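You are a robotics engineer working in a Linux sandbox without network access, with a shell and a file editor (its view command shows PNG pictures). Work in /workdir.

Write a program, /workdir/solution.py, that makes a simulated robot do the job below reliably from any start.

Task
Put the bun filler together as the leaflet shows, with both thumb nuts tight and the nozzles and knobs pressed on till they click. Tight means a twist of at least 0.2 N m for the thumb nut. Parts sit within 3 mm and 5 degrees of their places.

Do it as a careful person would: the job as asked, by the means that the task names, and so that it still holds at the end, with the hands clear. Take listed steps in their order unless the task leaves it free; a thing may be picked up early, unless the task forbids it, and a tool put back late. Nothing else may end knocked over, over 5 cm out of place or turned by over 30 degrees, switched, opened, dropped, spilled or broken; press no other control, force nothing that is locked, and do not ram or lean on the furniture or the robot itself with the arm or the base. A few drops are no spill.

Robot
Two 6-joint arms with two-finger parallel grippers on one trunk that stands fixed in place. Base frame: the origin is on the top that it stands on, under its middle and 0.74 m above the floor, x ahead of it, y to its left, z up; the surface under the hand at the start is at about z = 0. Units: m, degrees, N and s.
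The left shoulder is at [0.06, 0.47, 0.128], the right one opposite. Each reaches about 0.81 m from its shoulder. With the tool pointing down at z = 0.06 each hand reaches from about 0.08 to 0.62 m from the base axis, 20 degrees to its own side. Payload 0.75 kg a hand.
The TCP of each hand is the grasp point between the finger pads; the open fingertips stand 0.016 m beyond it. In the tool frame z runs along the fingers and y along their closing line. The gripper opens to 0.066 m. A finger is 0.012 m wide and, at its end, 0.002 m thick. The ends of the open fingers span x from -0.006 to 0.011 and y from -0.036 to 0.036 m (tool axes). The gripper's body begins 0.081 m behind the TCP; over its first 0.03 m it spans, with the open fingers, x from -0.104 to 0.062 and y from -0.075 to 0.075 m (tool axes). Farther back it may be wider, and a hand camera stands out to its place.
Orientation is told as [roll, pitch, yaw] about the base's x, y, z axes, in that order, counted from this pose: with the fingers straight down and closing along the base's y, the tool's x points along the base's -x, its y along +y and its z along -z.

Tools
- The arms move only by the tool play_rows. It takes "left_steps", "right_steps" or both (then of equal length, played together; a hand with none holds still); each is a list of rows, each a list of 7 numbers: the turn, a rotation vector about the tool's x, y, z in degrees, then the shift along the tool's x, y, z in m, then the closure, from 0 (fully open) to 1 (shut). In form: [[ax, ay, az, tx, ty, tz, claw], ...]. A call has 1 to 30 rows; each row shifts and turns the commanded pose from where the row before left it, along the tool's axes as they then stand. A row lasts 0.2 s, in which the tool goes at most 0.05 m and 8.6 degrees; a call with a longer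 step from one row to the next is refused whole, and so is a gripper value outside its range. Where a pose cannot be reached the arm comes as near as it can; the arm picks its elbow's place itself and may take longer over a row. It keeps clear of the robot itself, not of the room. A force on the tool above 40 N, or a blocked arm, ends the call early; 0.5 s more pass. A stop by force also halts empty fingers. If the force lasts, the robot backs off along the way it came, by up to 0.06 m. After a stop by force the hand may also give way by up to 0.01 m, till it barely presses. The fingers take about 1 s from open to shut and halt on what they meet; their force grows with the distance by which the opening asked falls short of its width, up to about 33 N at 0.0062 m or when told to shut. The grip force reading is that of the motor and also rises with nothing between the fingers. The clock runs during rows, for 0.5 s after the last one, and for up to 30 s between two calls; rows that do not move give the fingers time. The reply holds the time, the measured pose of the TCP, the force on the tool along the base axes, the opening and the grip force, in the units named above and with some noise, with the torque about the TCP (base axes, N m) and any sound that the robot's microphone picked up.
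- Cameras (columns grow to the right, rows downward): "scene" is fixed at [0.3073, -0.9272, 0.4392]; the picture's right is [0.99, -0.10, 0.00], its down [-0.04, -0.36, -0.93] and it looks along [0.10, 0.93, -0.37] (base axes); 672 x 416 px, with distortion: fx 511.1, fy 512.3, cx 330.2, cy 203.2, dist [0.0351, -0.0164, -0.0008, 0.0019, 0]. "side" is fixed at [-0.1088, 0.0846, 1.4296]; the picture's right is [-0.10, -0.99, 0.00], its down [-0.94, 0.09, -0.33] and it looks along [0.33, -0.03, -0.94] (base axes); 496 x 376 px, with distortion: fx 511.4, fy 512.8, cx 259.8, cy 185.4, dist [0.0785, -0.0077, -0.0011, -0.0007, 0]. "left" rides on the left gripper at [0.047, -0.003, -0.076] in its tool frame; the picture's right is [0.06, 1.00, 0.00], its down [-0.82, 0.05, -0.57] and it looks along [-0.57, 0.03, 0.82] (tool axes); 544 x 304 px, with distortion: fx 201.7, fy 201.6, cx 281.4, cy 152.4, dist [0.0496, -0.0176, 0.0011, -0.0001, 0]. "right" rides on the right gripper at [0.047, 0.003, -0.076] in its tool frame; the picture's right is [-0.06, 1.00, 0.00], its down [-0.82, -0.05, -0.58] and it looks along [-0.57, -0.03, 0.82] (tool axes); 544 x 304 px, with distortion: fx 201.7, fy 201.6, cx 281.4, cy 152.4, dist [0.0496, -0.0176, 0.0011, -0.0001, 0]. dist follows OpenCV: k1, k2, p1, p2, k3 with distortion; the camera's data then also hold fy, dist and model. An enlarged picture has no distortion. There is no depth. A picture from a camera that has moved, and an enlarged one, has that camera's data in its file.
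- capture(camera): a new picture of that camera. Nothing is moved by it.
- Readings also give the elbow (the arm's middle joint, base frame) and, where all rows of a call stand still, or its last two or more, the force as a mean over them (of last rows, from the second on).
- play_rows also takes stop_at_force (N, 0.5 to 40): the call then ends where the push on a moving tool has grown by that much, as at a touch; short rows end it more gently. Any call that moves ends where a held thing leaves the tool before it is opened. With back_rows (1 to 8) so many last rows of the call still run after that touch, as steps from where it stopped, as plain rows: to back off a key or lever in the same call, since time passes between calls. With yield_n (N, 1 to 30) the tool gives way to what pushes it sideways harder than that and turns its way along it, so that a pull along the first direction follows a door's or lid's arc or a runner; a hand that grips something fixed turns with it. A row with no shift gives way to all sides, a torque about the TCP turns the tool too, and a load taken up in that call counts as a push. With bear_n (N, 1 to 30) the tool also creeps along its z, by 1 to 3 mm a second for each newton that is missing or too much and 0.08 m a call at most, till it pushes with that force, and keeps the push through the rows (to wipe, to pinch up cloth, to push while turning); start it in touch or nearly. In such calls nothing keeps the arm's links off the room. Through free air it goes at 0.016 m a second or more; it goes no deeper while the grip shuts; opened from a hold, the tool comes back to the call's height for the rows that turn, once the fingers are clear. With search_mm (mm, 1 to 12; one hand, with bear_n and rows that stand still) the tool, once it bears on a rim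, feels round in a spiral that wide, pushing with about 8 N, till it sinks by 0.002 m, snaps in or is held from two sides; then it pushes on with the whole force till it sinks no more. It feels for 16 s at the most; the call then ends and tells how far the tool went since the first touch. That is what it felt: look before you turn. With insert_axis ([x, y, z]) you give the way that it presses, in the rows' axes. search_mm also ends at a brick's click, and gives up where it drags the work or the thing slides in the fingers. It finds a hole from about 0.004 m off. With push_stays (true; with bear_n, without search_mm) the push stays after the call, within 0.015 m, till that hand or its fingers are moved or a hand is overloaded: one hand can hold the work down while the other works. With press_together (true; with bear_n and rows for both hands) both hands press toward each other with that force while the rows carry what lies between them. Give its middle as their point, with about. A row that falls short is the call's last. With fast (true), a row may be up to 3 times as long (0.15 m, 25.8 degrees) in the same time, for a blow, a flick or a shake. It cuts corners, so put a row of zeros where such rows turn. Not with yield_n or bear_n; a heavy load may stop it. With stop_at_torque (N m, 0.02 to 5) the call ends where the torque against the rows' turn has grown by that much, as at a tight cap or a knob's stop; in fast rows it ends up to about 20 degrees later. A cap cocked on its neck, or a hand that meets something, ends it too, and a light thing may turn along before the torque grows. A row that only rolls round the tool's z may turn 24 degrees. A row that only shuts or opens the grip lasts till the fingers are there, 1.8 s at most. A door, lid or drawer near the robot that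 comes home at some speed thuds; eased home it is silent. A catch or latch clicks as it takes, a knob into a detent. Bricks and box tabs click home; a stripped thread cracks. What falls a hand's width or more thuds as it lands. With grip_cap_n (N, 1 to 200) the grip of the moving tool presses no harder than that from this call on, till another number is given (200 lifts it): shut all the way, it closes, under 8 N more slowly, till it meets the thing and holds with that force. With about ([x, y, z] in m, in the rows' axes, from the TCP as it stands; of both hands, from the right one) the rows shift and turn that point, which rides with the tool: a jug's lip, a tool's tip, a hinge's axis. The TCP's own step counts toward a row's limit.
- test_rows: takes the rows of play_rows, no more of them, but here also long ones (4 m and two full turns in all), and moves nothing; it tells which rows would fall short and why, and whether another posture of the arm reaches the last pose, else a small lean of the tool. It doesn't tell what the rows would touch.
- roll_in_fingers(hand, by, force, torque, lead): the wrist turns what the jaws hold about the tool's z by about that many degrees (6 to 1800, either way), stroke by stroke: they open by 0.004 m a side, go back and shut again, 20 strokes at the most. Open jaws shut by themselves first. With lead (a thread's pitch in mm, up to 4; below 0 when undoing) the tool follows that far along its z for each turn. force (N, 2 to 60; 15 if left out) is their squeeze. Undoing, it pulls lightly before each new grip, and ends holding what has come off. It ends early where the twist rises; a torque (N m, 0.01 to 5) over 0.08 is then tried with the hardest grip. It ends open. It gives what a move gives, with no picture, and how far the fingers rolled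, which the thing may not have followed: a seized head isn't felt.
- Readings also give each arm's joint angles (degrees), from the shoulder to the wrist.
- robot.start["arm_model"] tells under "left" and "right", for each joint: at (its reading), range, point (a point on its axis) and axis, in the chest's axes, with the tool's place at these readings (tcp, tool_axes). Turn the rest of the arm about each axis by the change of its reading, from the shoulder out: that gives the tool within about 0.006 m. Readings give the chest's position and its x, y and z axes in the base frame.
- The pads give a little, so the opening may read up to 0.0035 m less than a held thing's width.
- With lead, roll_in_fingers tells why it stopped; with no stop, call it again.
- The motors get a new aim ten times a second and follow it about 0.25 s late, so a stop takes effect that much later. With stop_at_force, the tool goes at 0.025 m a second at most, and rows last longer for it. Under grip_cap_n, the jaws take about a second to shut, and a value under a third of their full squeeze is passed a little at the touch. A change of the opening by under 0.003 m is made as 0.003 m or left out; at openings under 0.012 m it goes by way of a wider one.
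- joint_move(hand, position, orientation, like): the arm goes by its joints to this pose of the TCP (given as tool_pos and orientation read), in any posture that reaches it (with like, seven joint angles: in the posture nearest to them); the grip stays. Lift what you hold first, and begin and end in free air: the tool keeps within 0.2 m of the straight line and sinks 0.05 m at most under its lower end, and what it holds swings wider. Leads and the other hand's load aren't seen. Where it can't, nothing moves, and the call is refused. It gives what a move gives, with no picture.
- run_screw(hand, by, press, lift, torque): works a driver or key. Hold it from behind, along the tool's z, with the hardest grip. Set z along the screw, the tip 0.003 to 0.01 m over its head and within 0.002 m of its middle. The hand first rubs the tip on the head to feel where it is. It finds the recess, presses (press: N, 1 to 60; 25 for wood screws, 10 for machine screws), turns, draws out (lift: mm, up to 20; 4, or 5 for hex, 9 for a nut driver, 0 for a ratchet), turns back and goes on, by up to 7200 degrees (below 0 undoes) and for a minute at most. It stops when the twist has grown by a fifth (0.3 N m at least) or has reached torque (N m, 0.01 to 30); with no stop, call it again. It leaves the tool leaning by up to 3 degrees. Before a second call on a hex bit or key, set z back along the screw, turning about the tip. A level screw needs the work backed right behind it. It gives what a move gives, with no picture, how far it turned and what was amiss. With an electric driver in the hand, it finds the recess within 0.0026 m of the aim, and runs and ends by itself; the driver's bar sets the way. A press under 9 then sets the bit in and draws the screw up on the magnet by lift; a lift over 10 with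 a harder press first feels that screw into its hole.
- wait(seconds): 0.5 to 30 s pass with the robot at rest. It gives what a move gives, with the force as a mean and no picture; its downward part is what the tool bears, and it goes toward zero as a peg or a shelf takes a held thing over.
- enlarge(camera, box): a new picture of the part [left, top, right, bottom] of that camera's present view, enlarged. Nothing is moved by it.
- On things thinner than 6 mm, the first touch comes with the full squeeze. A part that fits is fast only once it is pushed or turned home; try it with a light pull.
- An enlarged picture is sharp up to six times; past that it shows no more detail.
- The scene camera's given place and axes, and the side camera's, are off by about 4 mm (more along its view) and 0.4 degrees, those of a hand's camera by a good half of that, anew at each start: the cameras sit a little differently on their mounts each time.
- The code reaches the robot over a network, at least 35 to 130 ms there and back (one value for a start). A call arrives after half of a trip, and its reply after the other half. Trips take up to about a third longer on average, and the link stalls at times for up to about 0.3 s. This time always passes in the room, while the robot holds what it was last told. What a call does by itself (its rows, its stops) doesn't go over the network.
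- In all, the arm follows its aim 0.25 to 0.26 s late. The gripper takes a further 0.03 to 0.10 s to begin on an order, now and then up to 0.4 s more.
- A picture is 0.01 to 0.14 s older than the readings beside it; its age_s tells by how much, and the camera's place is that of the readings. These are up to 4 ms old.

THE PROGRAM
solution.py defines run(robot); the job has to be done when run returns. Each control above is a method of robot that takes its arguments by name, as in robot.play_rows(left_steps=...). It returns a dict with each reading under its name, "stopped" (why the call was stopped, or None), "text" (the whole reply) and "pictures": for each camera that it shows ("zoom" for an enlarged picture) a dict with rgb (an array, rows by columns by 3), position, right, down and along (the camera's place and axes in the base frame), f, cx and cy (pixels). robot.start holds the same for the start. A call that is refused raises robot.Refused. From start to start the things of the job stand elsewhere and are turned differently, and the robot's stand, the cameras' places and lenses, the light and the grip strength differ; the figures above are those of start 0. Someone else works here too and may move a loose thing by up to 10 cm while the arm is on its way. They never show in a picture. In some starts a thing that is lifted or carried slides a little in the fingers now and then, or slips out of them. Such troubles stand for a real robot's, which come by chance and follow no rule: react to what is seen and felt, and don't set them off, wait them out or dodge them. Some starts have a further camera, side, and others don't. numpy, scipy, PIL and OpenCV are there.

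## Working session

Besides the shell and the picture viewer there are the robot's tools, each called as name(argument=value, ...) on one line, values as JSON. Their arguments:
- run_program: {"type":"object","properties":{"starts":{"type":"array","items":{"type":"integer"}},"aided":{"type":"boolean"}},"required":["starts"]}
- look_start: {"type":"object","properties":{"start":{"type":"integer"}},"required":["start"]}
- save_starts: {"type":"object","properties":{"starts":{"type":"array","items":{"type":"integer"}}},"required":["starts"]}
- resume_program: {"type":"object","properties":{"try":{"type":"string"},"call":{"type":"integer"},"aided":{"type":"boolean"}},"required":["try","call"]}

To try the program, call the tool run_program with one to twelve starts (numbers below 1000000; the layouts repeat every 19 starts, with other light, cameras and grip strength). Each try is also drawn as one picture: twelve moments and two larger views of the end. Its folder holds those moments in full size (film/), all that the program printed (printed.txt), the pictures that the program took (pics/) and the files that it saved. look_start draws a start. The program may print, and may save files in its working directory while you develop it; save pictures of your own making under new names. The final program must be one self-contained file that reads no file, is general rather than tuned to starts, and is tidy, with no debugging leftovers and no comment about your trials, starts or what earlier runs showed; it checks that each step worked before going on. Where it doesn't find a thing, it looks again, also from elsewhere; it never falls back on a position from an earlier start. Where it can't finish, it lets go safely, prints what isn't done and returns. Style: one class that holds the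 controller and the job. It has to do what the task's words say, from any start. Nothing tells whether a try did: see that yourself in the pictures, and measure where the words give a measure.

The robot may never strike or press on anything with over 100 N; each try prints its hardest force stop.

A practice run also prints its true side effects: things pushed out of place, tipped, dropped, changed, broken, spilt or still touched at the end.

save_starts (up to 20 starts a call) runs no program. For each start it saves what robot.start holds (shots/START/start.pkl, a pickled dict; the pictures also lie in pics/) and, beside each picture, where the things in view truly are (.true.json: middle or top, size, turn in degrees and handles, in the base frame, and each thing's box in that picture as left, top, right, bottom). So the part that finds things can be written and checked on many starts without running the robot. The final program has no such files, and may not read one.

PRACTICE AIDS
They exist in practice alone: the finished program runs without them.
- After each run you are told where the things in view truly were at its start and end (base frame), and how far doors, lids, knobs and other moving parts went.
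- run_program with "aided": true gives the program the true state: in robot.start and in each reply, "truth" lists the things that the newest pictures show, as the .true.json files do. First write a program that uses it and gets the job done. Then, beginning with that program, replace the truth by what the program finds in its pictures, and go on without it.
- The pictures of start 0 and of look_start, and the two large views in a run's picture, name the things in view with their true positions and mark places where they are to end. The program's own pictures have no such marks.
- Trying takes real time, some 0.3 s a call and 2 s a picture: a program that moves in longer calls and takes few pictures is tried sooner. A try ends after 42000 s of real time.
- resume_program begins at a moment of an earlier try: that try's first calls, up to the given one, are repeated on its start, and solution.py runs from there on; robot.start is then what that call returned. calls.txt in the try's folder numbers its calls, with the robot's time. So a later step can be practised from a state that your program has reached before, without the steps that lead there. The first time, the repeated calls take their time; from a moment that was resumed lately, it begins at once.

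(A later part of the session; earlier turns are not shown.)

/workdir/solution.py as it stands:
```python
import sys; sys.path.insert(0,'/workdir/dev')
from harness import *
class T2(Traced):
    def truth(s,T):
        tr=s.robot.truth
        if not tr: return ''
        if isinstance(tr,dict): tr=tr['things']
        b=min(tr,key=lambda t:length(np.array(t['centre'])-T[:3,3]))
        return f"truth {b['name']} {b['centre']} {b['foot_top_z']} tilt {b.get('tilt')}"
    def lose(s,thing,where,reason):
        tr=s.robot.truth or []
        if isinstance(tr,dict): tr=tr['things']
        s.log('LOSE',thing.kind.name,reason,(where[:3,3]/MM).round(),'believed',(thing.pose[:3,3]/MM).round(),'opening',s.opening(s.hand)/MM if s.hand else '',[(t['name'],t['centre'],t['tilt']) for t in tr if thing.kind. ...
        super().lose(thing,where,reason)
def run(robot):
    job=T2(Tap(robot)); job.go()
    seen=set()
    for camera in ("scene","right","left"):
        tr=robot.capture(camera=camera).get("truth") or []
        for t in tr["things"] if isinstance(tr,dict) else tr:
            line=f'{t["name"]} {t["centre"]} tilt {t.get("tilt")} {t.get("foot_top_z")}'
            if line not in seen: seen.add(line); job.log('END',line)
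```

```bash
cd /workdir && cp dev/core.py solution.py; for d in runs/074_*; do echo "== $d"; awk '/STEP 14/{p=1} /STEP 18/{p=0} p' $d/log.txt | grep -E "PLACED|PRESS|BEAR|SINK|stir| hold |PLAN|TEXT" | cut -c1-270; done
```

```text
== runs/074_start1150
[1089 1418s] PLAN knob [ 416. -330.    1.] right 25/25 cost 7.8 h25 to seat 0s
[1089 1418s] PLAN knob [ 569. -302.    0.] right 25/25 cost 7.8 h25 to seat 0s
[1098 1430s]    hold [ 3.9 -0.2 11.9] axis [-24.8   0.1] w 19.70
[1101 1434s]    hold [ 3.9 -0.1 12. ] axis [-24.9   0. ] w 19.70
[1103 1438s]   SINK True [-0.5  0.5  5. ] F [11.2, 12.8, 2.6]
[1106 1440s] TEXT ['heard: snap'] ['heard']
[1107 1442s]   PRESS 27 True 6:-0.9,-1.4,1.0/9 6:-0.6,-0.4,1.2/11 9:0.2,-0.2,-0.0/10 0:0.7,0.3,-0.2/13
[1113 1448s] PLACED knob [ 0.2  0.3  0.2 -0.3  0.1  0. ] clicked True truth push bar [0.426, -0.026, 0.135] [0.128, 0.142] tilt 0
[1113 1448s] PLAN knob [ 416. -330.    1.] right 15/15 cost 5.3 h15 to seat 0s
[1122 1459s]    hold [ 2.9 -0.2 12.2] axis [-14.4  -0.1] w 20.10
[1125 1463s]    hold [ 2.9 -0.1 12.3] axis [-14.8  -0.3] w 20.10
[1127 1466s]    stir from [-0.6  1.   7.2] F [10.5, 12.3, 4.3]
[1128 1470s]   SINK True [0.1 0.3 0.6] F [4.8, 6.6, 10.1]
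[1131 1473s] TEXT ['heard: snap'] ['heard']
[1132 1474s]   PRESS 27 True 6:0.4,-0.1,0.7/14 9:-0.7,-1.4,0.7/11 12:-0.1,-0.4,-0.3/12 0:0.4,0.0,-0.8/13
[1138 1480s] PLACED knob [-0.2 -0.1  0.9  0.  -0.1  0. ] clicked True truth push bar [0.426, -0.026, 0.135] [0.128, 0.142] tilt 0
[1138 1480s] PLAN nozzle [ 569. -224.   16.] right 16/20 cost 32.0 h110 to [ 188. -229.   18.] 1s
[1138 1480s] PLAN nozzle [ 435. -189.   16.] right -40/50 cost 18.2 h50 to [280. 175.   0.] 0s
[1147 1494s]    hold [ 4.  -0.2 10.9] axis [-49.8   0.3] w 7.10
[1150 1505s]    hold [ 4.  -0.5 11. ] axis [-49.7  -0.4] w 7.10
[1153 1511s] PLAN nozzle [ 569. -224.   16.] right 16/20 cost 32.0 h110 to [ 188. -229.   18.] 1s
[1153 1511s] PLAN nozzle [281. 175.  -0.] left 15/15 cost 3.0 h15 to seat 0s
[1163 1526s]    hold [ 3.6 -0.2 10.5] axis [-14.5  -0.8] w 7.10
[1166 1530s]    hold [ 3.7 -0.2 10.3] axis [-14.4  -0.9] w 7.10
[1169 1534s]    stir from [1.8 2.2 7.3] F [5.2, -7.1, 12.8]
[1172 1540s]   BEAR 6 False 6:-0.3,1.2,6.3/7 0:-0.3,1.2,6.3/6
[1172 1540s]   SINK False [-1.2 -0.3  6.4] F [-0.3, 2.4, 6.1]
[1175 1541s]    hold [ 4.2 -0.2 12.2] axis [-10.3   0. ] w 7.10
[1178 1546s]    stir from [1.5 1.8 6.8] F [1.9, -3.5, 9.3]
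[1181 1551s]   BEAR 6 False 6:1.0,0.2,5.3/7 0:1.0,0.2,5.3/1
[1181 1551s]   SINK True [-0.2  1.   5.3] F [-3.4, 7.8, 0.8]
[1186 1556s] TEXT ['heard: snap'] ['heard']
[1187 1557s]   PRESS 27 True 6:1.0,0.2,5.3/8 9:0.9,0.3,5.3/12 12:-1.1,1.2,4.6/13 15:-1.2,1.1,4.2/16 18:-1.1,1.2,0.8/16 0:-0.3,-0.0,0.2/12
[1193 1563s] PLACED nozzle [-0.5  0.9  0.1  1.4  0.2 -0. ] clicked True truth outlet valve [0.371, 0.003, 0.047] [0.036, 0.058] tilt 0
[1193 1563s] PLAN nozzle [ 569. -224.   16.] right 16/20 cost 31.3 h110 to [188.  21.  18.] 1s
[1203 1579s]    hold [ 3.7 -0.1  9.2] axis [-73.3   0.2] w 6.80
[1206 1588s]    hold [ 3.7 -0.1  9.3] axis [-73.3  -0. ] w 6.80
[1209 1592s] PLAN nozzle [188.  22.  17.] left -40/50 cost 17.5 h50 to [ 280. -175.    0.] 0s
[1220 1609s]    hold [ 3.3  0.  12.1] axis [-49.9   0.5] w 7.10
[1223 1617s]    hold [ 3.4 -0.2 11.7] axis [-49.6   0.3] w 7.10
[1226 1623s] PLAN nozzle [ 280. -175.    0.] right 5/5 cost 2.2 h5 to seat 0s
[1236 1638s]    hold [ 2.  -0.4  9.9] axis [-5.1 -0.4] w 7.10
[1239 1642s]    hold [ 2.2 -0.4 10.1] axis [-4.7 -0.6] w 6.80
[1242 1647s]    stir from [-0.6  0.6  6.2] F [0.6, 1.1, 7.3]
[1243 1650s]   SINK True [-0.   0.6  3.8] F [-6.2, -6.3, 4.2]
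[1246 1653s] TEXT ['heard: snap'] ['heard']
[1247 1654s]   PRESS 27 True 6:0.7,-0.1,3.8/9 9:0.6,-0.7,3.6/12 12:-0.2,-0.9,0.3/12 0:0.1,-0.4,0.1/8
[1253 1662s] PLACED nozzle [-0.1  0.6  0.   1.  -0.8  0. ] clicked True truth nozzle [0.37, -0.051, 0.07] [0.036, 0.104] tilt 1
== runs/074_start954
[1064 1422s] PLAN knob [ 568. -176.    0.] right 10/10 cost 5.6 h10 to [205.  50.   0.] 0s
[1064 1422s] PLAN knob [515. 100.  -1.] left 10/10 cost 4.2 h10 to seat 0s
[1073 1433s]    hold [ 3.2  0.3 11.2] axis [-9.3  0.4] w 20.00
[1076 1438s]    hold [ 3.3  0.3 10.9] axis [-9.1  0.4] w 20.00
[1078 1442s]    stir from [ 1.2  1.1 10.6] F [5.7, -3.4, 18.4]
[1079 1445s]   SINK True [-1.  -1.1  4. ] F [-5.8, 4.2, 0.2]
[1080 1446s] TEXT ['heard: snap'] ['heard']
[1081 1447s]   PRESS 27 True 6:0.4,-0.3,2.3/18 0:0.4,-0.3,2.4/7
[1087 1452s] PLACED knob [-0.1  0.8  1.3  0.1 -0.3  0. ] clicked True truth push bar [0.414, 0.111, 0.135] [0.128, 0.142] tilt 0
[1087 1452s] PLAN knob [ 568. -176.    0.] right 10/10 cost 6.4 h10 to [205.  50.   0.] 0s
[1097 1467s]    hold [ 2.7 -0.1 10. ] axis [-9.1  0. ] w 20.00
[1099 1472s]    hold [ 2.6 -0.1 10.1] axis [-9.1  0.1] w 20.00
[1102 1477s] PLAN knob [204.  52.   0.] left 10/10 cost 3.8 h10 to seat 0s
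[1112 1492s]    hold [ 2.6  0.2 11.2] axis [-9.   0.3] w 20.00
[1115 1496s]    hold [ 2.5  0.2 11.5] axis [-9.2  0.6] w 20.00
[1118 1500s]    stir from [0.8 0.7 9.2] F [4.5, -4.7, 4.4]
[1119 1503s]   SINK True [-0.6 -0.1  0.2] F [-3.4, 3.2, -0.3]
[1121 1505s] TEXT ['heard: snap'] ['heard']
[1122 1506s]   PRESS 27 True 6:0.6,-0.5,-0.3/14 9:0.3,-0.4,-1.3/17 0:0.8,-1.2,-1.0/13
[1128 1512s] PLACED knob [-0.   0.  -0.8  0.2 -0.4 -0. ] clicked True truth push bar [0.414, 0.11, 0.135] [0.128, 0.142] tilt 0
[1128 1512s] PLAN nozzle [214. -68.  15.] right 0/0 cost 19.3 h90 to [ 238. -229.   18.] 1s
[1128 1512s] PLAN nozzle [ 149. -217.   16.] right -40/50 cost 17.4 h50 to [205. 175.   0.] 0s
[1138 1527s]    hold [ 4.3 -0.1 10.5] axis [-50.3   0.4] w 7.20
[1140 1533s]    hold [ 4.3 -0.3 10.3] axis [-50.1  -0.1] w 7.20
[1143 1538s] PLAN nozzle [214. -68.  15.] right 0/0 cost 19.3 h90 to [ 255. -234.   18.] 1s
[1143 1538s] PLAN nozzle [203. 176.  -1.] left 5/5 cost 2.0 h5 to seat 0s
[1156 1557s]    hold [ 5.3 -0.  11.7] axis [-5.6 -0.6] w 7.20
[1159 1561s]    hold [ 5.4  0.1 11.9] axis [-5.4 -0.4] w 7.20
[1163 1567s]   SINK True [0.2 0.5 4. ] F [2.0, -1.0, 11.4]
[1166 1570s] TEXT ['heard: snap'] ['heard']
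[1167 1571s]   PRESS 27 True 6:-1.4,0.8,3.0/9 9:-1.4,0.5,2.3/14 12:-0.4,0.2,-1.1/13 0:-0.1,0.1,-1.1/11
[1173 1577s] PLACED nozzle [ 0.3  1.1 -0.3  1.8  0.8 -0. ] clicked True truth outlet valve [0.358, 0.137, 0.047] [0.036, 0.058] tilt 0
[1173 1577s] PLAN nozzle [214. -68.  15.] right 0/0 cost 19.4 h90 to [ 305. -184.   18.] 1s
[1184 1594s]    hold [ 3.7 -0.  10.9] axis [-89.5  -0.5] w 7.20
[1186 1598s]    hold [ 3.8  0.2 10.9] axis [-89.9  -0. ] w 7.20
[1189 1603s] PLAN nozzle [ 305. -183.   19.] left 50/-40 cost 17.3 h-40 to [155. 100.   0.] 0s
[1199 1618s]    hold [ 1.5  0.  12. ] axis [40.9 -0.2] w 7.20
[1201 1625s]    hold [ 1.6 -0.  11.3] axis [40.5 -0.3] w 7.20
[1204 1630s] PLAN nozzle [155. 100.   2.] left 5/5 cost 2.1 h5 to seat 0s
[1215 1642s]    hold [ 3.  -0.1 11.1] axis [-4.6 -0.4] w 7.20
[1218 1646s]    hold [ 3.1 -0.  11.1] axis [-4.6 -0.3] w 7.20
[1222 1652s]    stir from [0.6 0.6 6.6] F [1.7, -2.3, 6.9]
[1223 1656s]   SINK True [0.4 0.6 4.4] F [-1.8, 3.1, 6.4]
[1228 1660s] TEXT ['heard: snap'] ['heard']
[1229 1662s]   PRESS 27 True 6:-0.4,0.3,4.3/7 9:-0.7,0.5,4.2/12 12:-0.7,-0.0,4.0/17 15:-0.5,-0.3,3.4/18 18:-0.3,-0.1,-0.6/17 0:0.4,-0.7,-0.7/14
[1235 1668s] PLACED nozzle [ 0.3  0.3  0.   0.4 -0.3  0. ] clicked True truth nozzle [0.358, 0.083, 0.07] [0.036, 0.104] tilt 0
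== runs/074_start956
[1123 1511s] PLAN knob [ 317. -206.    1.] right 5/5 cost 7.8 h5 to [205. -50.  -0.] 0s
[1123 1511s] PLAN knob [ 421. -307.   -0.] right 5/5 cost 7.8 h5 to [205. -50.  -0.] 0s
[1135 1529s]    hold [ 3.3  0.3 11.5] axis [-4.6  0. ] w 20.20
[1137 1534s]    hold [ 3.3  0.3 11.5] axis [-4.6  0.1] w 20.20
[1140 1539s] PLAN knob [208. -48.   1.] left 20/20 cost 5.8 h20 to seat 0s
[1140 1539s] PLAN knob [ 421. -307.   -0.] right 5/5 cost 7.8 h5 to [ 155. -100.   -0.] 0s
[1150 1555s]    hold [ 2.9 -0.1 11.9] axis [-19.2  -0.1] w 20.20
[1153 1559s]    hold [ 2.9 -0.1 12. ] axis [-19.5   0.2] w 20.20
[1155 1563s]    stir from [-0.1  0.1  6.4] F [10.1, -12.6, 4.6]
[1156 1566s]   SINK True [-1.3 -0.5  0.6] F [-7.5, 9.4, -0.7]
[1158 1568s] TEXT ['heard: snap'] ['heard']
[1159 1570s]   PRESS 27 True 6:-0.7,1.6,0.3/6 9:-0.9,1.5,-0.6/9 0:-0.9,1.4,-0.5/-0
[1165 1576s] PLACED knob [-0.7  0.7 -0.4  0.5 -1.2 -0. ] clicked True truth push bar [0.426, 0.006, 0.135] [0.128, 0.143] tilt 0
[1165 1576s] PLAN knob [ 421. -307.   -0.] right 20/20 cost 6.5 h20 to seat 0s
[1176 1592s]    hold [ 3.2  0.3 11.5] axis [-19.7  -0.2] w 19.80
[1179 1596s]    hold [ 3.3  0.3 11.4] axis [-20.   -0.5] w 19.80
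[1184 1603s]    stir from [-1.3 -0.4  8. ] F [11.2, 12.0, 4.1]
[1185 1606s]   SINK True [-0.1 -1.   1.2] F [-3.9, -4.7, 1.7]
[1190 1612s] TEXT ['heard: snap'] ['heard']
[1191 1613s]   PRESS 27 True 6:-0.8,0.2,0.9/15 9:-1.0,-0.2,1.0/12 12:-0.9,-0.3,1.0/11 15:-1.0,-0.3,0.8/15 18:-1.1,-0.7,-0.2/18 0:-0.5,-0.1,-0.4/15
[1197 1619s] PLACED knob [ 0.7  1.2 -1.6 -0.7  1.   0. ] clicked True truth push bar [0.426, 0.005, 0.135] [0.128, 0.143] tilt 0
[1197 1619s] PLAN nozzle [ 622. -272.   15.] right 50/-40 cost 17.9 h-40 to [205. -50.   0.] 0s
[1197 1619s] PLAN nozzle [ 456. -166.   16.] right -40/50 cost 17.7 h50 to [255. 200.   0.] 0s
[1207 1636s]    hold [ 4.2  0.3 11.2] axis [-49.9   0.5] w 7.00
[1210 1646s]    hold [ 4.3  0.6 11.1] axis [-49.6   0.8] w 7.00
[1213 1651s] PLAN nozzle [ 622. -272.   15.] right -40/50 cost 17.9 h50 to [205. 125.   0.] 0s
[1213 1651s] PLAN nozzle [257. 202.   1.] left 10/10 cost 2.4 h10 to seat 0s
[1225 1670s]    hold [ 3.4 -0.5 11.1] axis [-10.   -0.6] w 7.20
[1228 1674s]    hold [ 3.5 -0.4 10.7] axis [-9.8 -0.5] w 7.20
[1234 1682s]    stir from [0.7 0.6 6.4] F [1.5, -3.5, 9.7]
[1235 1686s]   SINK True [0.8 0.4 5.4] F [2.9, -5.8, 11.3]
[1241 1692s] TEXT ['heard: snap'] ['heard']
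[1242 1693s]   PRESS 27 True 6:-0.2,0.1,5.2/6 9:-0.3,0.1,5.1/11 12:-0.8,0.5,4.5/12 15:-0.7,0.2,4.0/15 18:-0.8,0.3,3.5/20 21:-1.7,0.4,-0.0/22 0:-0.7,-0.6,-0.3/12
[1248 1700s] PLACED nozzle [ 0.4 -0.1  0.6  0.2  0.6 -0. ] clicked True truth outlet valve [0.371, 0.029, 0.047] [0.036, 0.058] tilt 0
[1248 1700s] PLAN nozzle [ 622. -272.   15.] right 50/-40 cost 18.1 h-40 to [ 155. -100.    0.] 0s
[1262 1721s]    hold [ 4.1  0.1 12.5] axis [40.1  0.2] w 7.00
[1265 1730s]    hold [ 4.2  0.1 12.2] axis [39.9 -0. ] w 7.00
[1268 1735s] PLAN nozzle [157. -99.   0.] right 10/10 cost 2.6 h10 to seat 0s
[1277 1747s]    hold [ 4.5 -0.1 11.8] axis [-9.5 -0.6] w 7.00
[1280 1750s]    hold [ 4.6  0.  11.8] axis [-9.4 -0.4] w 7.00
[1284 1757s]   SINK True [-0.7  1.8  4.4] F [6.4, 9.4, 14.1]
[1288 1761s] TEXT ['heard: snap'] ['heard']
[1289 1762s]   PRESS 27 True 6:2.3,1.0,4.1/9 9:1.4,0.4,3.1/20 12:-0.4,0.1,1.8/19 15:-2.8,-1.1,-2.7/19 0:-2.7,-1.0,-2.7/-1
[1295 1769s] PLACED nozzle [-0.   2.3 -1.   4.  -0.2 -0. ] clicked True truth nozzle [0.37, -0.025, 0.071] [0.036, 0.107] tilt 4
== runs/074_start960
[1063 1377s] PLAN knob [ 570. -301.   -1.] right 25/25 cost 7.8 h25 to seat 0s
[1063 1377s] PLAN knob [ 414. -329.    1.] right 25/25 cost 7.8 h25 to seat 0s
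[1072 1388s]    hold [ 1.9 -0.1 12.2] axis [-25.    0.1] w 19.80
[1075 1393s]    hold [ 1.9 -0.1 12.2] axis [-25.    0.1] w 19.80
[1077 1396s]    stir from [-0.1 -0.7  8.3] F [10.6, 11.8, 2.8]
[1078 1400s]   SINK True [ 1.4 -1.4  1.9] F [-4.5, -5.4, -0.8]
[1081 1402s] TEXT ['heard: snap'] ['heard']
[1082 1404s]   PRESS 27 True 6:-1.3,-1.7,1.5/8 9:-1.1,-1.2,1.3/10 12:-0.2,-0.3,0.3/12 0:0.0,0.0,0.1/13
[1088 1410s] PLACED knob [-0.   0.   0.2 -0.3  0.3 -0. ] clicked True truth push bar [0.426, -0.026, 0.135] [0.128, 0.142] tilt 0
[1088 1410s] PLAN knob [ 414. -329.    1.] right 15/15 cost 5.3 h15 to seat 0s
[1097 1421s]    hold [ 3.2 -0.1 12.2] axis [-14.8   0.2] w 20.00
[1100 1426s]    hold [ 3.1 -0.1 12.4] axis [-15.1   0.1] w 20.00
[1102 1429s]   SINK True [-0.3  0.2  5.2] F [10.5, 13.2, 2.5]
[1108 1435s] TEXT ['heard: snap'] ['heard']
[1109 1436s]   PRESS 27 True 6:-0.8,-1.4,1.4/9 6:-0.8,-1.3,1.3/9 9:0.2,-0.5,1.1/13 12:0.1,-0.5,1.1/12 15:0.1,-0.4,1.0/19 18:0.3,-0.6,-0.0/16 0:0.5,-0.1,-0.3/14
[1115 1443s] PLACED knob [ 0.1  0.3 -0.4 -0.3  0.5  0. ] clicked True truth push bar [0.426, -0.026, 0.135] [0.128, 0.142] tilt 0
[1115 1443s] PLAN nozzle [ 571. -221.   15.] right 18/20 cost 31.7 h110 to [ 213. -154.   18.] 1s
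[1115 1443s] PLAN nozzle [ 437. -188.   13.] right -40/50 cost 18.2 h50 to [280. 175.   0.] 0s
[1124 1457s]    hold [ 2.5  0.2 11.1] axis [-49.9   0.5] w 7.20
[1127 1468s]    hold [ 2.4  0.2 11.1] axis [-49.8   0.2] w 7.20
[1130 1473s] PLAN nozzle [ 571. -221.   15.] right 18/20 cost 31.7 h110 to [ 213. -154.   18.] 0s
[1130 1473s] PLAN nozzle [279. 175.  -0.] left 15/15 cost 3.0 h15 to seat 0s
[1140 1488s]    hold [ 3.4 -0.1 11.5] axis [-15.   -0.7] w 7.00
[1143 1492s]    hold [ 3.4 -0.1 11.4] axis [-15.   -0.9] w 7.00
[1146 1496s]    stir from [1.6 1.1 5.9] F [-4.0, 8.9, 1.9]
[1147 1499s]   SINK True [0.6 1.3 4.1] F [-1.9, 3.6, 6.4]
[1152 1504s] TEXT ['heard: snap'] ['heard']
[1153 1505s]   PRESS 27 True 6:0.9,0.1,3.9/8 9:-0.2,1.1,3.8/16 12:-0.8,1.5,3.5/16 15:-0.9,1.3,3.0/16 18:-0.9,1.2,-0.6/18 0:-0.3,0.5,-0.9/13
[1159 1513s] PLACED nozzle [-0.1  0.4  0.3  0.6 -0.   0. ] clicked True truth outlet valve [0.372, 0.003, 0.047] [0.036, 0.058] tilt 0
[1159 1513s] PLAN nozzle [ 571. -221.   15.] right 18/20 cost 30.9 h110 to [188.  21.  18.] 1s
[1170 1530s]    hold [ 3.3 -0.1 10.7] axis [-73.2  -0.5] w 7.00
[1173 1538s]    hold [ 3.8 -0.2 10.6] axis [-75.9  -0.4] w 7.00
[1176 1544s] PLAN nozzle [187.  20.  17.] left -40/50 cost 17.5 h50 to [ 280. -175.    0.] 0s
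[1186 1560s]    hold [ 2.5  0.2 12. ] axis [-49.7  -0.5] w 7.20
[1189 1568s]    hold [ 2.6 -0.  11.5] axis [-49.3  -0.5] w 7.20
[1192 1573s] PLAN nozzle [ 279. -175.   -0.] right 5/5 cost 2.2 h5 to seat 0s
[1202 1588s]    hold [ 4.2  0.3 10.7] axis [-5.2  0.8] w 6.80
[1205 1592s]    hold [ 4.2  0.3 10.7] axis [-5.1  0.6] w 6.80
[1208 1597s]   SINK True [-0.2  0.8  5.4] F [1.2, 2.3, 11.3]
[1213 1602s] TEXT ['heard: snap'] ['heard']
[1214 1603s]   PRESS 27 True 6:1.1,0.2,4.9/15 9:1.1,-0.1,4.8/14 12:0.9,-0.4,4.3/18 15:0.7,-0.2,3.4/19 18:-0.4,-0.7,0.2/24 0:-0.3,-0.3,0.0/11
[1220 1610s] PLACED nozzle [ 0.1  0.7 -0.3  1.1 -0.4  0. ] clicked True truth nozzle [0.369, -0.051, 0.07] [0.036, 0.105] tilt 1
== runs/074_start962
[1198 1490s] PLAN knob [ 307. -127.    1.] right 25/25 cost 7.5 h25 to seat 0s
[1198 1490s] PLAN knob [ 306. -277.    0.] right 25/25 cost 7.5 h25 to seat 0s
[1207 1501s]    hold [ 2.8  0.  12.7] axis [-25.    0.1] w 19.90
[1210 1504s]    hold [ 2.8  0.  12.8] axis [-25.2   0.1] w 19.90
[1214 1510s]   SINK True [-0.4  0.2  1.8] F [2.8, 1.7, 5.5]
[1219 1516s] TEXT ['heard: snap'] ['heard']
[1220 1517s]   PRESS 27 True 6:-0.1,-0.4,1.6/14 9:-0.3,-1.0,1.4/14 12:-1.3,-1.7,1.3/12 15:-1.3,-1.7,1.0/15 18:-0.9,-0.6,-2.1/17 0:0.1,0.2,-2.2/11
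[1226 1523s] PLACED knob [ 0.2  0.2  0.5 -0.1 -0.  -0. ] clicked True truth push bar [0.454, -0.046, 0.135] [0.128, 0.142] tilt 0
[1226 1523s] PLAN knob [ 306. -277.    0.] right 15/15 cost 5.2 h15 to seat 0s
[1235 1534s]    hold [ 3.   0.  12.7] axis [-14.7  -0. ] w 19.90
[1238 1538s]    hold [ 3.   0.1 12.6] axis [-14.8  -0.1] w 19.90
[1242 1544s]   SINK True [0.1 0.2 5.2] F [10.9, 11.3, 4.0]
[1247 1549s] TEXT ['heard: snap'] ['heard']
[1248 1550s]   PRESS 27 True 6:-1.4,-1.7,1.9/7 6:-0.9,-1.1,1.5/7 9:-0.2,-0.0,1.5/11 12:0.1,0.2,1.4/16 15:0.1,0.3,0.4/20 0:0.5,0.9,0.4/14
[1254 1557s] PLACED knob [-0.1 -0.1  0.8  0.1  0.3 -0. ] clicked True truth push bar [0.454, -0.046, 0.135] [0.128, 0.142] tilt 0
[1254 1557s] PLAN nozzle [ 498. -312.   17.] right -40/50 cost 18.4 h50 to [305.  50.   0.] 0s
[1254 1557s] PLAN nozzle [ 429. -241.   15.] right -40/50 cost 18.7 h50 to [305.  50.   0.] 0s
[1264 1574s]    hold [ 3.3 -0.1 11.3] axis [-49.4  -0.4] w 7.30
[1267 1584s]    hold [ 3.3 -0.1 11.6] axis [-49.6  -0. ] w 7.30
[1270 1590s] PLAN nozzle [304.  52.  -0.] right 15/15 cost 3.0 h15 to seat 0s
[1270 1590s] PLAN nozzle [ 429. -241.   15.] right -40/50 cost 18.8 h50 to [155.  75.   0.] 0s
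[1280 1602s]    hold [ 2.3 -0.3  9.8] axis [-14.8  -0.4] w 7.00
[1283 1605s]    hold [ 2.2 -0.3  9.8] axis [-14.8  -0.6] w 7.00
[1286 1610s]    stir from [-1.   1.3  5.7] F [1.9, 2.2, 8.0]
[1287 1613s]   SINK True [-0.5  0.9  4.3] F [-1.0, -2.0, 5.3]
[1291 1617s] TEXT ['heard: snap'] ['heard']
[1292 1618s]   PRESS 27 True 6:-0.7,-1.1,3.7/7 9:-0.7,-1.1,3.6/13 12:-0.8,-0.8,3.2/15 15:-0.9,-0.6,-0.6/14 0:-0.0,0.1,-0.7/11
[1298 1625s] PLACED nozzle [-0.4  0.4 -0.1  1.3 -0.4  0. ] clicked True truth nozzle [0.398, -0.017, 0.07] [0.036, 0.105] tilt 1
[1298 1625s] PLAN nozzle [ 429. -241.   15.] right -40/50 cost 17.9 h50 to [205.  50.   0.] 0s
[1309 1643s]    hold [ 2.3  0.  11.1] axis [-49.7  -0.8] w 7.30
[1311 1649s]    hold [ 2.4 -0.  10.9] axis [-49.8  -0.8] w 7.30
[1314 1655s] PLAN nozzle [203.  51.  -0.] right 5/5 cost 2.1 h5 to seat 0s
[1323 1667s]    hold [ 3.7 -0.3 12.1] axis [-5.1 -0.7] w 7.00
[1326 1673s]    hold [ 3.9 -0.2 11.7] axis [-4.9 -0.5] w 7.00
[1331 1680s]   SINK True [-0.6  0.9  4.5] F [5.6, 6.3, 10.9]
[1336 1685s] TEXT ['heard: snap'] ['heard']
[1337 1686s]   PRESS 27 True 6:0.4,-0.1,4.2/9 9:-0.4,0.2,3.8/14 12:-0.7,0.1,3.3/16 15:-2.0,-0.3,2.4/18 18:-1.1,-0.0,-1.3/17 0:-0.5,0.2,-1.4/12
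[1343 1693s] PLACED nozzle [-0.2  1.  -0.8  1.8 -0.8 -0. ] clicked True truth outlet valve [0.398, -0.072, 0.047] [0.036, 0.058] tilt 0
== runs/074_start963
[1068 1462s] PLAN knob [ 302. -270.    0.] right 15/15 cost 4.4 h15 to seat 0s
[1068 1462s] PLAN knob [ 505. -311.    0.] right 15/15 cost 4.4 h15 to seat 0s
[1079 1475s]    hold [ 2.3 -0.1 12.7] axis [-14.6   0.1] w 20.00
[1082 1479s]    hold [ 2.5 -0.1 12.4] axis [-14.8  -0.1] w 20.00
[1084 1483s]    stir from [0.3 0.  7.4] F [10.0, 12.1, 4.5]
[1085 1486s]   SINK True [ 0.1 -1.   0.6] F [1.8, 1.3, 6.8]
[1092 1493s] TEXT ['heard: snap'] ['heard']
[1093 1494s]   PRESS 27 True 6:-1.0,-0.1,0.5/12 9:-1.2,-0.3,0.5/9 12:-1.1,-0.3,0.3/11 15:-1.0,-0.4,0.3/18 18:-0.5,-0.4,0.0/15 21:-0.2,-0.6,-0.2/22 24:0.0,-1.2,-4.9/18 0:0.3,-0.1,-5.0/10
[1099 1500s] PLACED knob [-0.3 -1.  -0.   0.5  0.2  0. ] clicked True truth push bar [0.416, -0.09, 0.135] [0.128, 0.142] tilt 1
[1099 1500s] PLAN knob [ 302. -270.    0.] right 5/5 cost 3.1 h5 to seat 0s
[1108 1511s]    hold [ 3.8 -0.1 12.3] axis [-4.6  0.1] w 19.80
[1111 1515s]    hold [ 3.9 -0.1 11.9] axis [-4.8  0.3] w 19.80
[1114 1520s]   SINK True [-0.7 -0.2  2.8] F [6.7, 7.3, 3.3]
[1119 1525s] TEXT ['heard: snap'] ['heard']
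[1120 1526s]   PRESS 27 True 6:-1.2,0.0,1.2/8 6:-1.0,-0.2,1.1/8 9:-0.7,-0.2,1.1/13 12:-0.5,-0.3,1.2/13 15:0.6,0.9,0.0/14 0:0.6,0.9,0.1/13
[1126 1532s] PLACED knob [-0.1 -0.1 -0.1  0.1  0.7  0. ] clicked True truth push bar [0.415, -0.09, 0.135] [0.128, 0.142] tilt 0
[1126 1532s] PLAN nozzle [ 306. -103.   18.] right -40/50 cost 17.6 h50 to [205.  50.   0.] 1s
[1126 1532s] PLAN nozzle [ 125. -228.   20.] right 0/0 cost 19.3 h90 to [101.   8.  18.] 1s
[1138 1550s]    hold [ 3.1  0.1 11.2] axis [-49.5   0.2] w 7.40
[1141 1559s]    hold [ 3.2  0.3 11.2] axis [-49.    0.3] w 7.40
[1144 1564s] PLAN nozzle [207.  50.   0.] right 5/5 cost 2.1 h5 to seat 0s
[1144 1564s] PLAN nozzle [ 125. -228.   20.] right 0/0 cost 19.4 h90 to [ 255. -209.   18.] 1s
[1153 1576s]    hold [ 3.5  0.2 10.8] axis [-4.5  0.6] w 7.10
[1156 1580s]    hold [ 3.6 -0.4 10.7] axis [-4.4 -0.5] w 7.10
[1163 1589s]    stir from [-1.3  0.7  6.2] F [-3.6, -4.3, 3.6]
[1164 1592s]   SINK True [-0.5  0.7  5. ] F [1.3, 3.5, 11.4]
[1169 1597s] TEXT ['heard: snap'] ['heard']
[1170 1598s]   PRESS 27 True 6:0.7,0.1,4.8/9 9:0.4,-0.1,4.4/14 12:0.2,-0.4,4.0/16 15:-0.7,-0.4,3.2/15 18:-1.5,-0.8,-0.0/16 0:-0.8,0.1,-0.4/9
[1176 1605s] PLACED nozzle [-0.2  1.3 -0.4  2.2 -0.7 -0. ] clicked True truth nozzle [0.358, -0.063, 0.071] [0.036, 0.106] tilt 2
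[1176 1605s] PLAN nozzle [ 125. -228.   20.] right 0/0 cost 19.3 h90 to [ 255. -234.   18.] 1s
[1185 1620s]    hold [ 3.8 -0.2 11.3] axis [-89.9   0.1] w 6.90
[1187 1623s]    hold [ 3.8  0.2 11.4] axis [-89.3   0.7] w 6.90
[1190 1628s] PLAN nozzle [ 255. -232.   18.] left 50/-40 cost 17.3 h-40 to [155.   0.   0.] 1s
[1201 1645s]    hold [ 2.7  0.1 12. ] axis [40.4  0.1] w 7.10
[1203 1652s]    hold [ 2.6  0.1 11.9] axis [40.1 -0. ] w 7.10
[1206 1658s] PLAN nozzle [156.  -1.  -0.] right 5/5 cost 2.1 h5 to seat 0s
[1217 1675s]    hold [ 2.3 -0.3 10.4] axis [-5.1 -0.6] w 6.90
[1220 1678s]    hold [ 2.5 -0.5 10.5] axis [-4.8 -0.7] w 6.90
[1223 1683s]   SINK True [-1.1  1.2  5.3] F [1.1, 3.1, 10.0]
[1228 1688s] TEXT ['heard: snap'] ['heard']
[1229 1690s]   PRESS 27 True 6:0.1,-0.5,4.3/7 9:0.1,-0.5,4.0/10 12:0.3,-0.4,3.3/18 15:0.2,-0.4,2.8/17 18:-0.0,-0.4,-0.9/20 0:0.4,-0.2,-0.9/12
[1235 1696s] PLACED nozzle [ 0.3  0.7 -0.4  1.1 -0.8 -0. ] clicked True truth outlet valve [0.358, -0.118, 0.047] [0.036, 0.058] tilt 0
```

```bash
cd /workdir && ls && cmp solution.py dev/core.py && wc -l solution.py src/*.py && cat src/build.sh
```

```text
__pycache__
dev
lg
mont.py
pics
runs
shots
sm
solution.py
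src
start0
tx
v
  1901 solution.py
   350 src/a_geometry.py
   129 src/b_parts.py
   252 src/c_vision.py
   279 src/d_motion.py
   159 src/e_looking.py
   106 src/f_searching.py
   146 src/g_planning.py
   480 src/h_handling.py
  3802 total
#!/bin/bash
cd /workdir/src; cat [a-y]_*.py > ../dev/core.py
```

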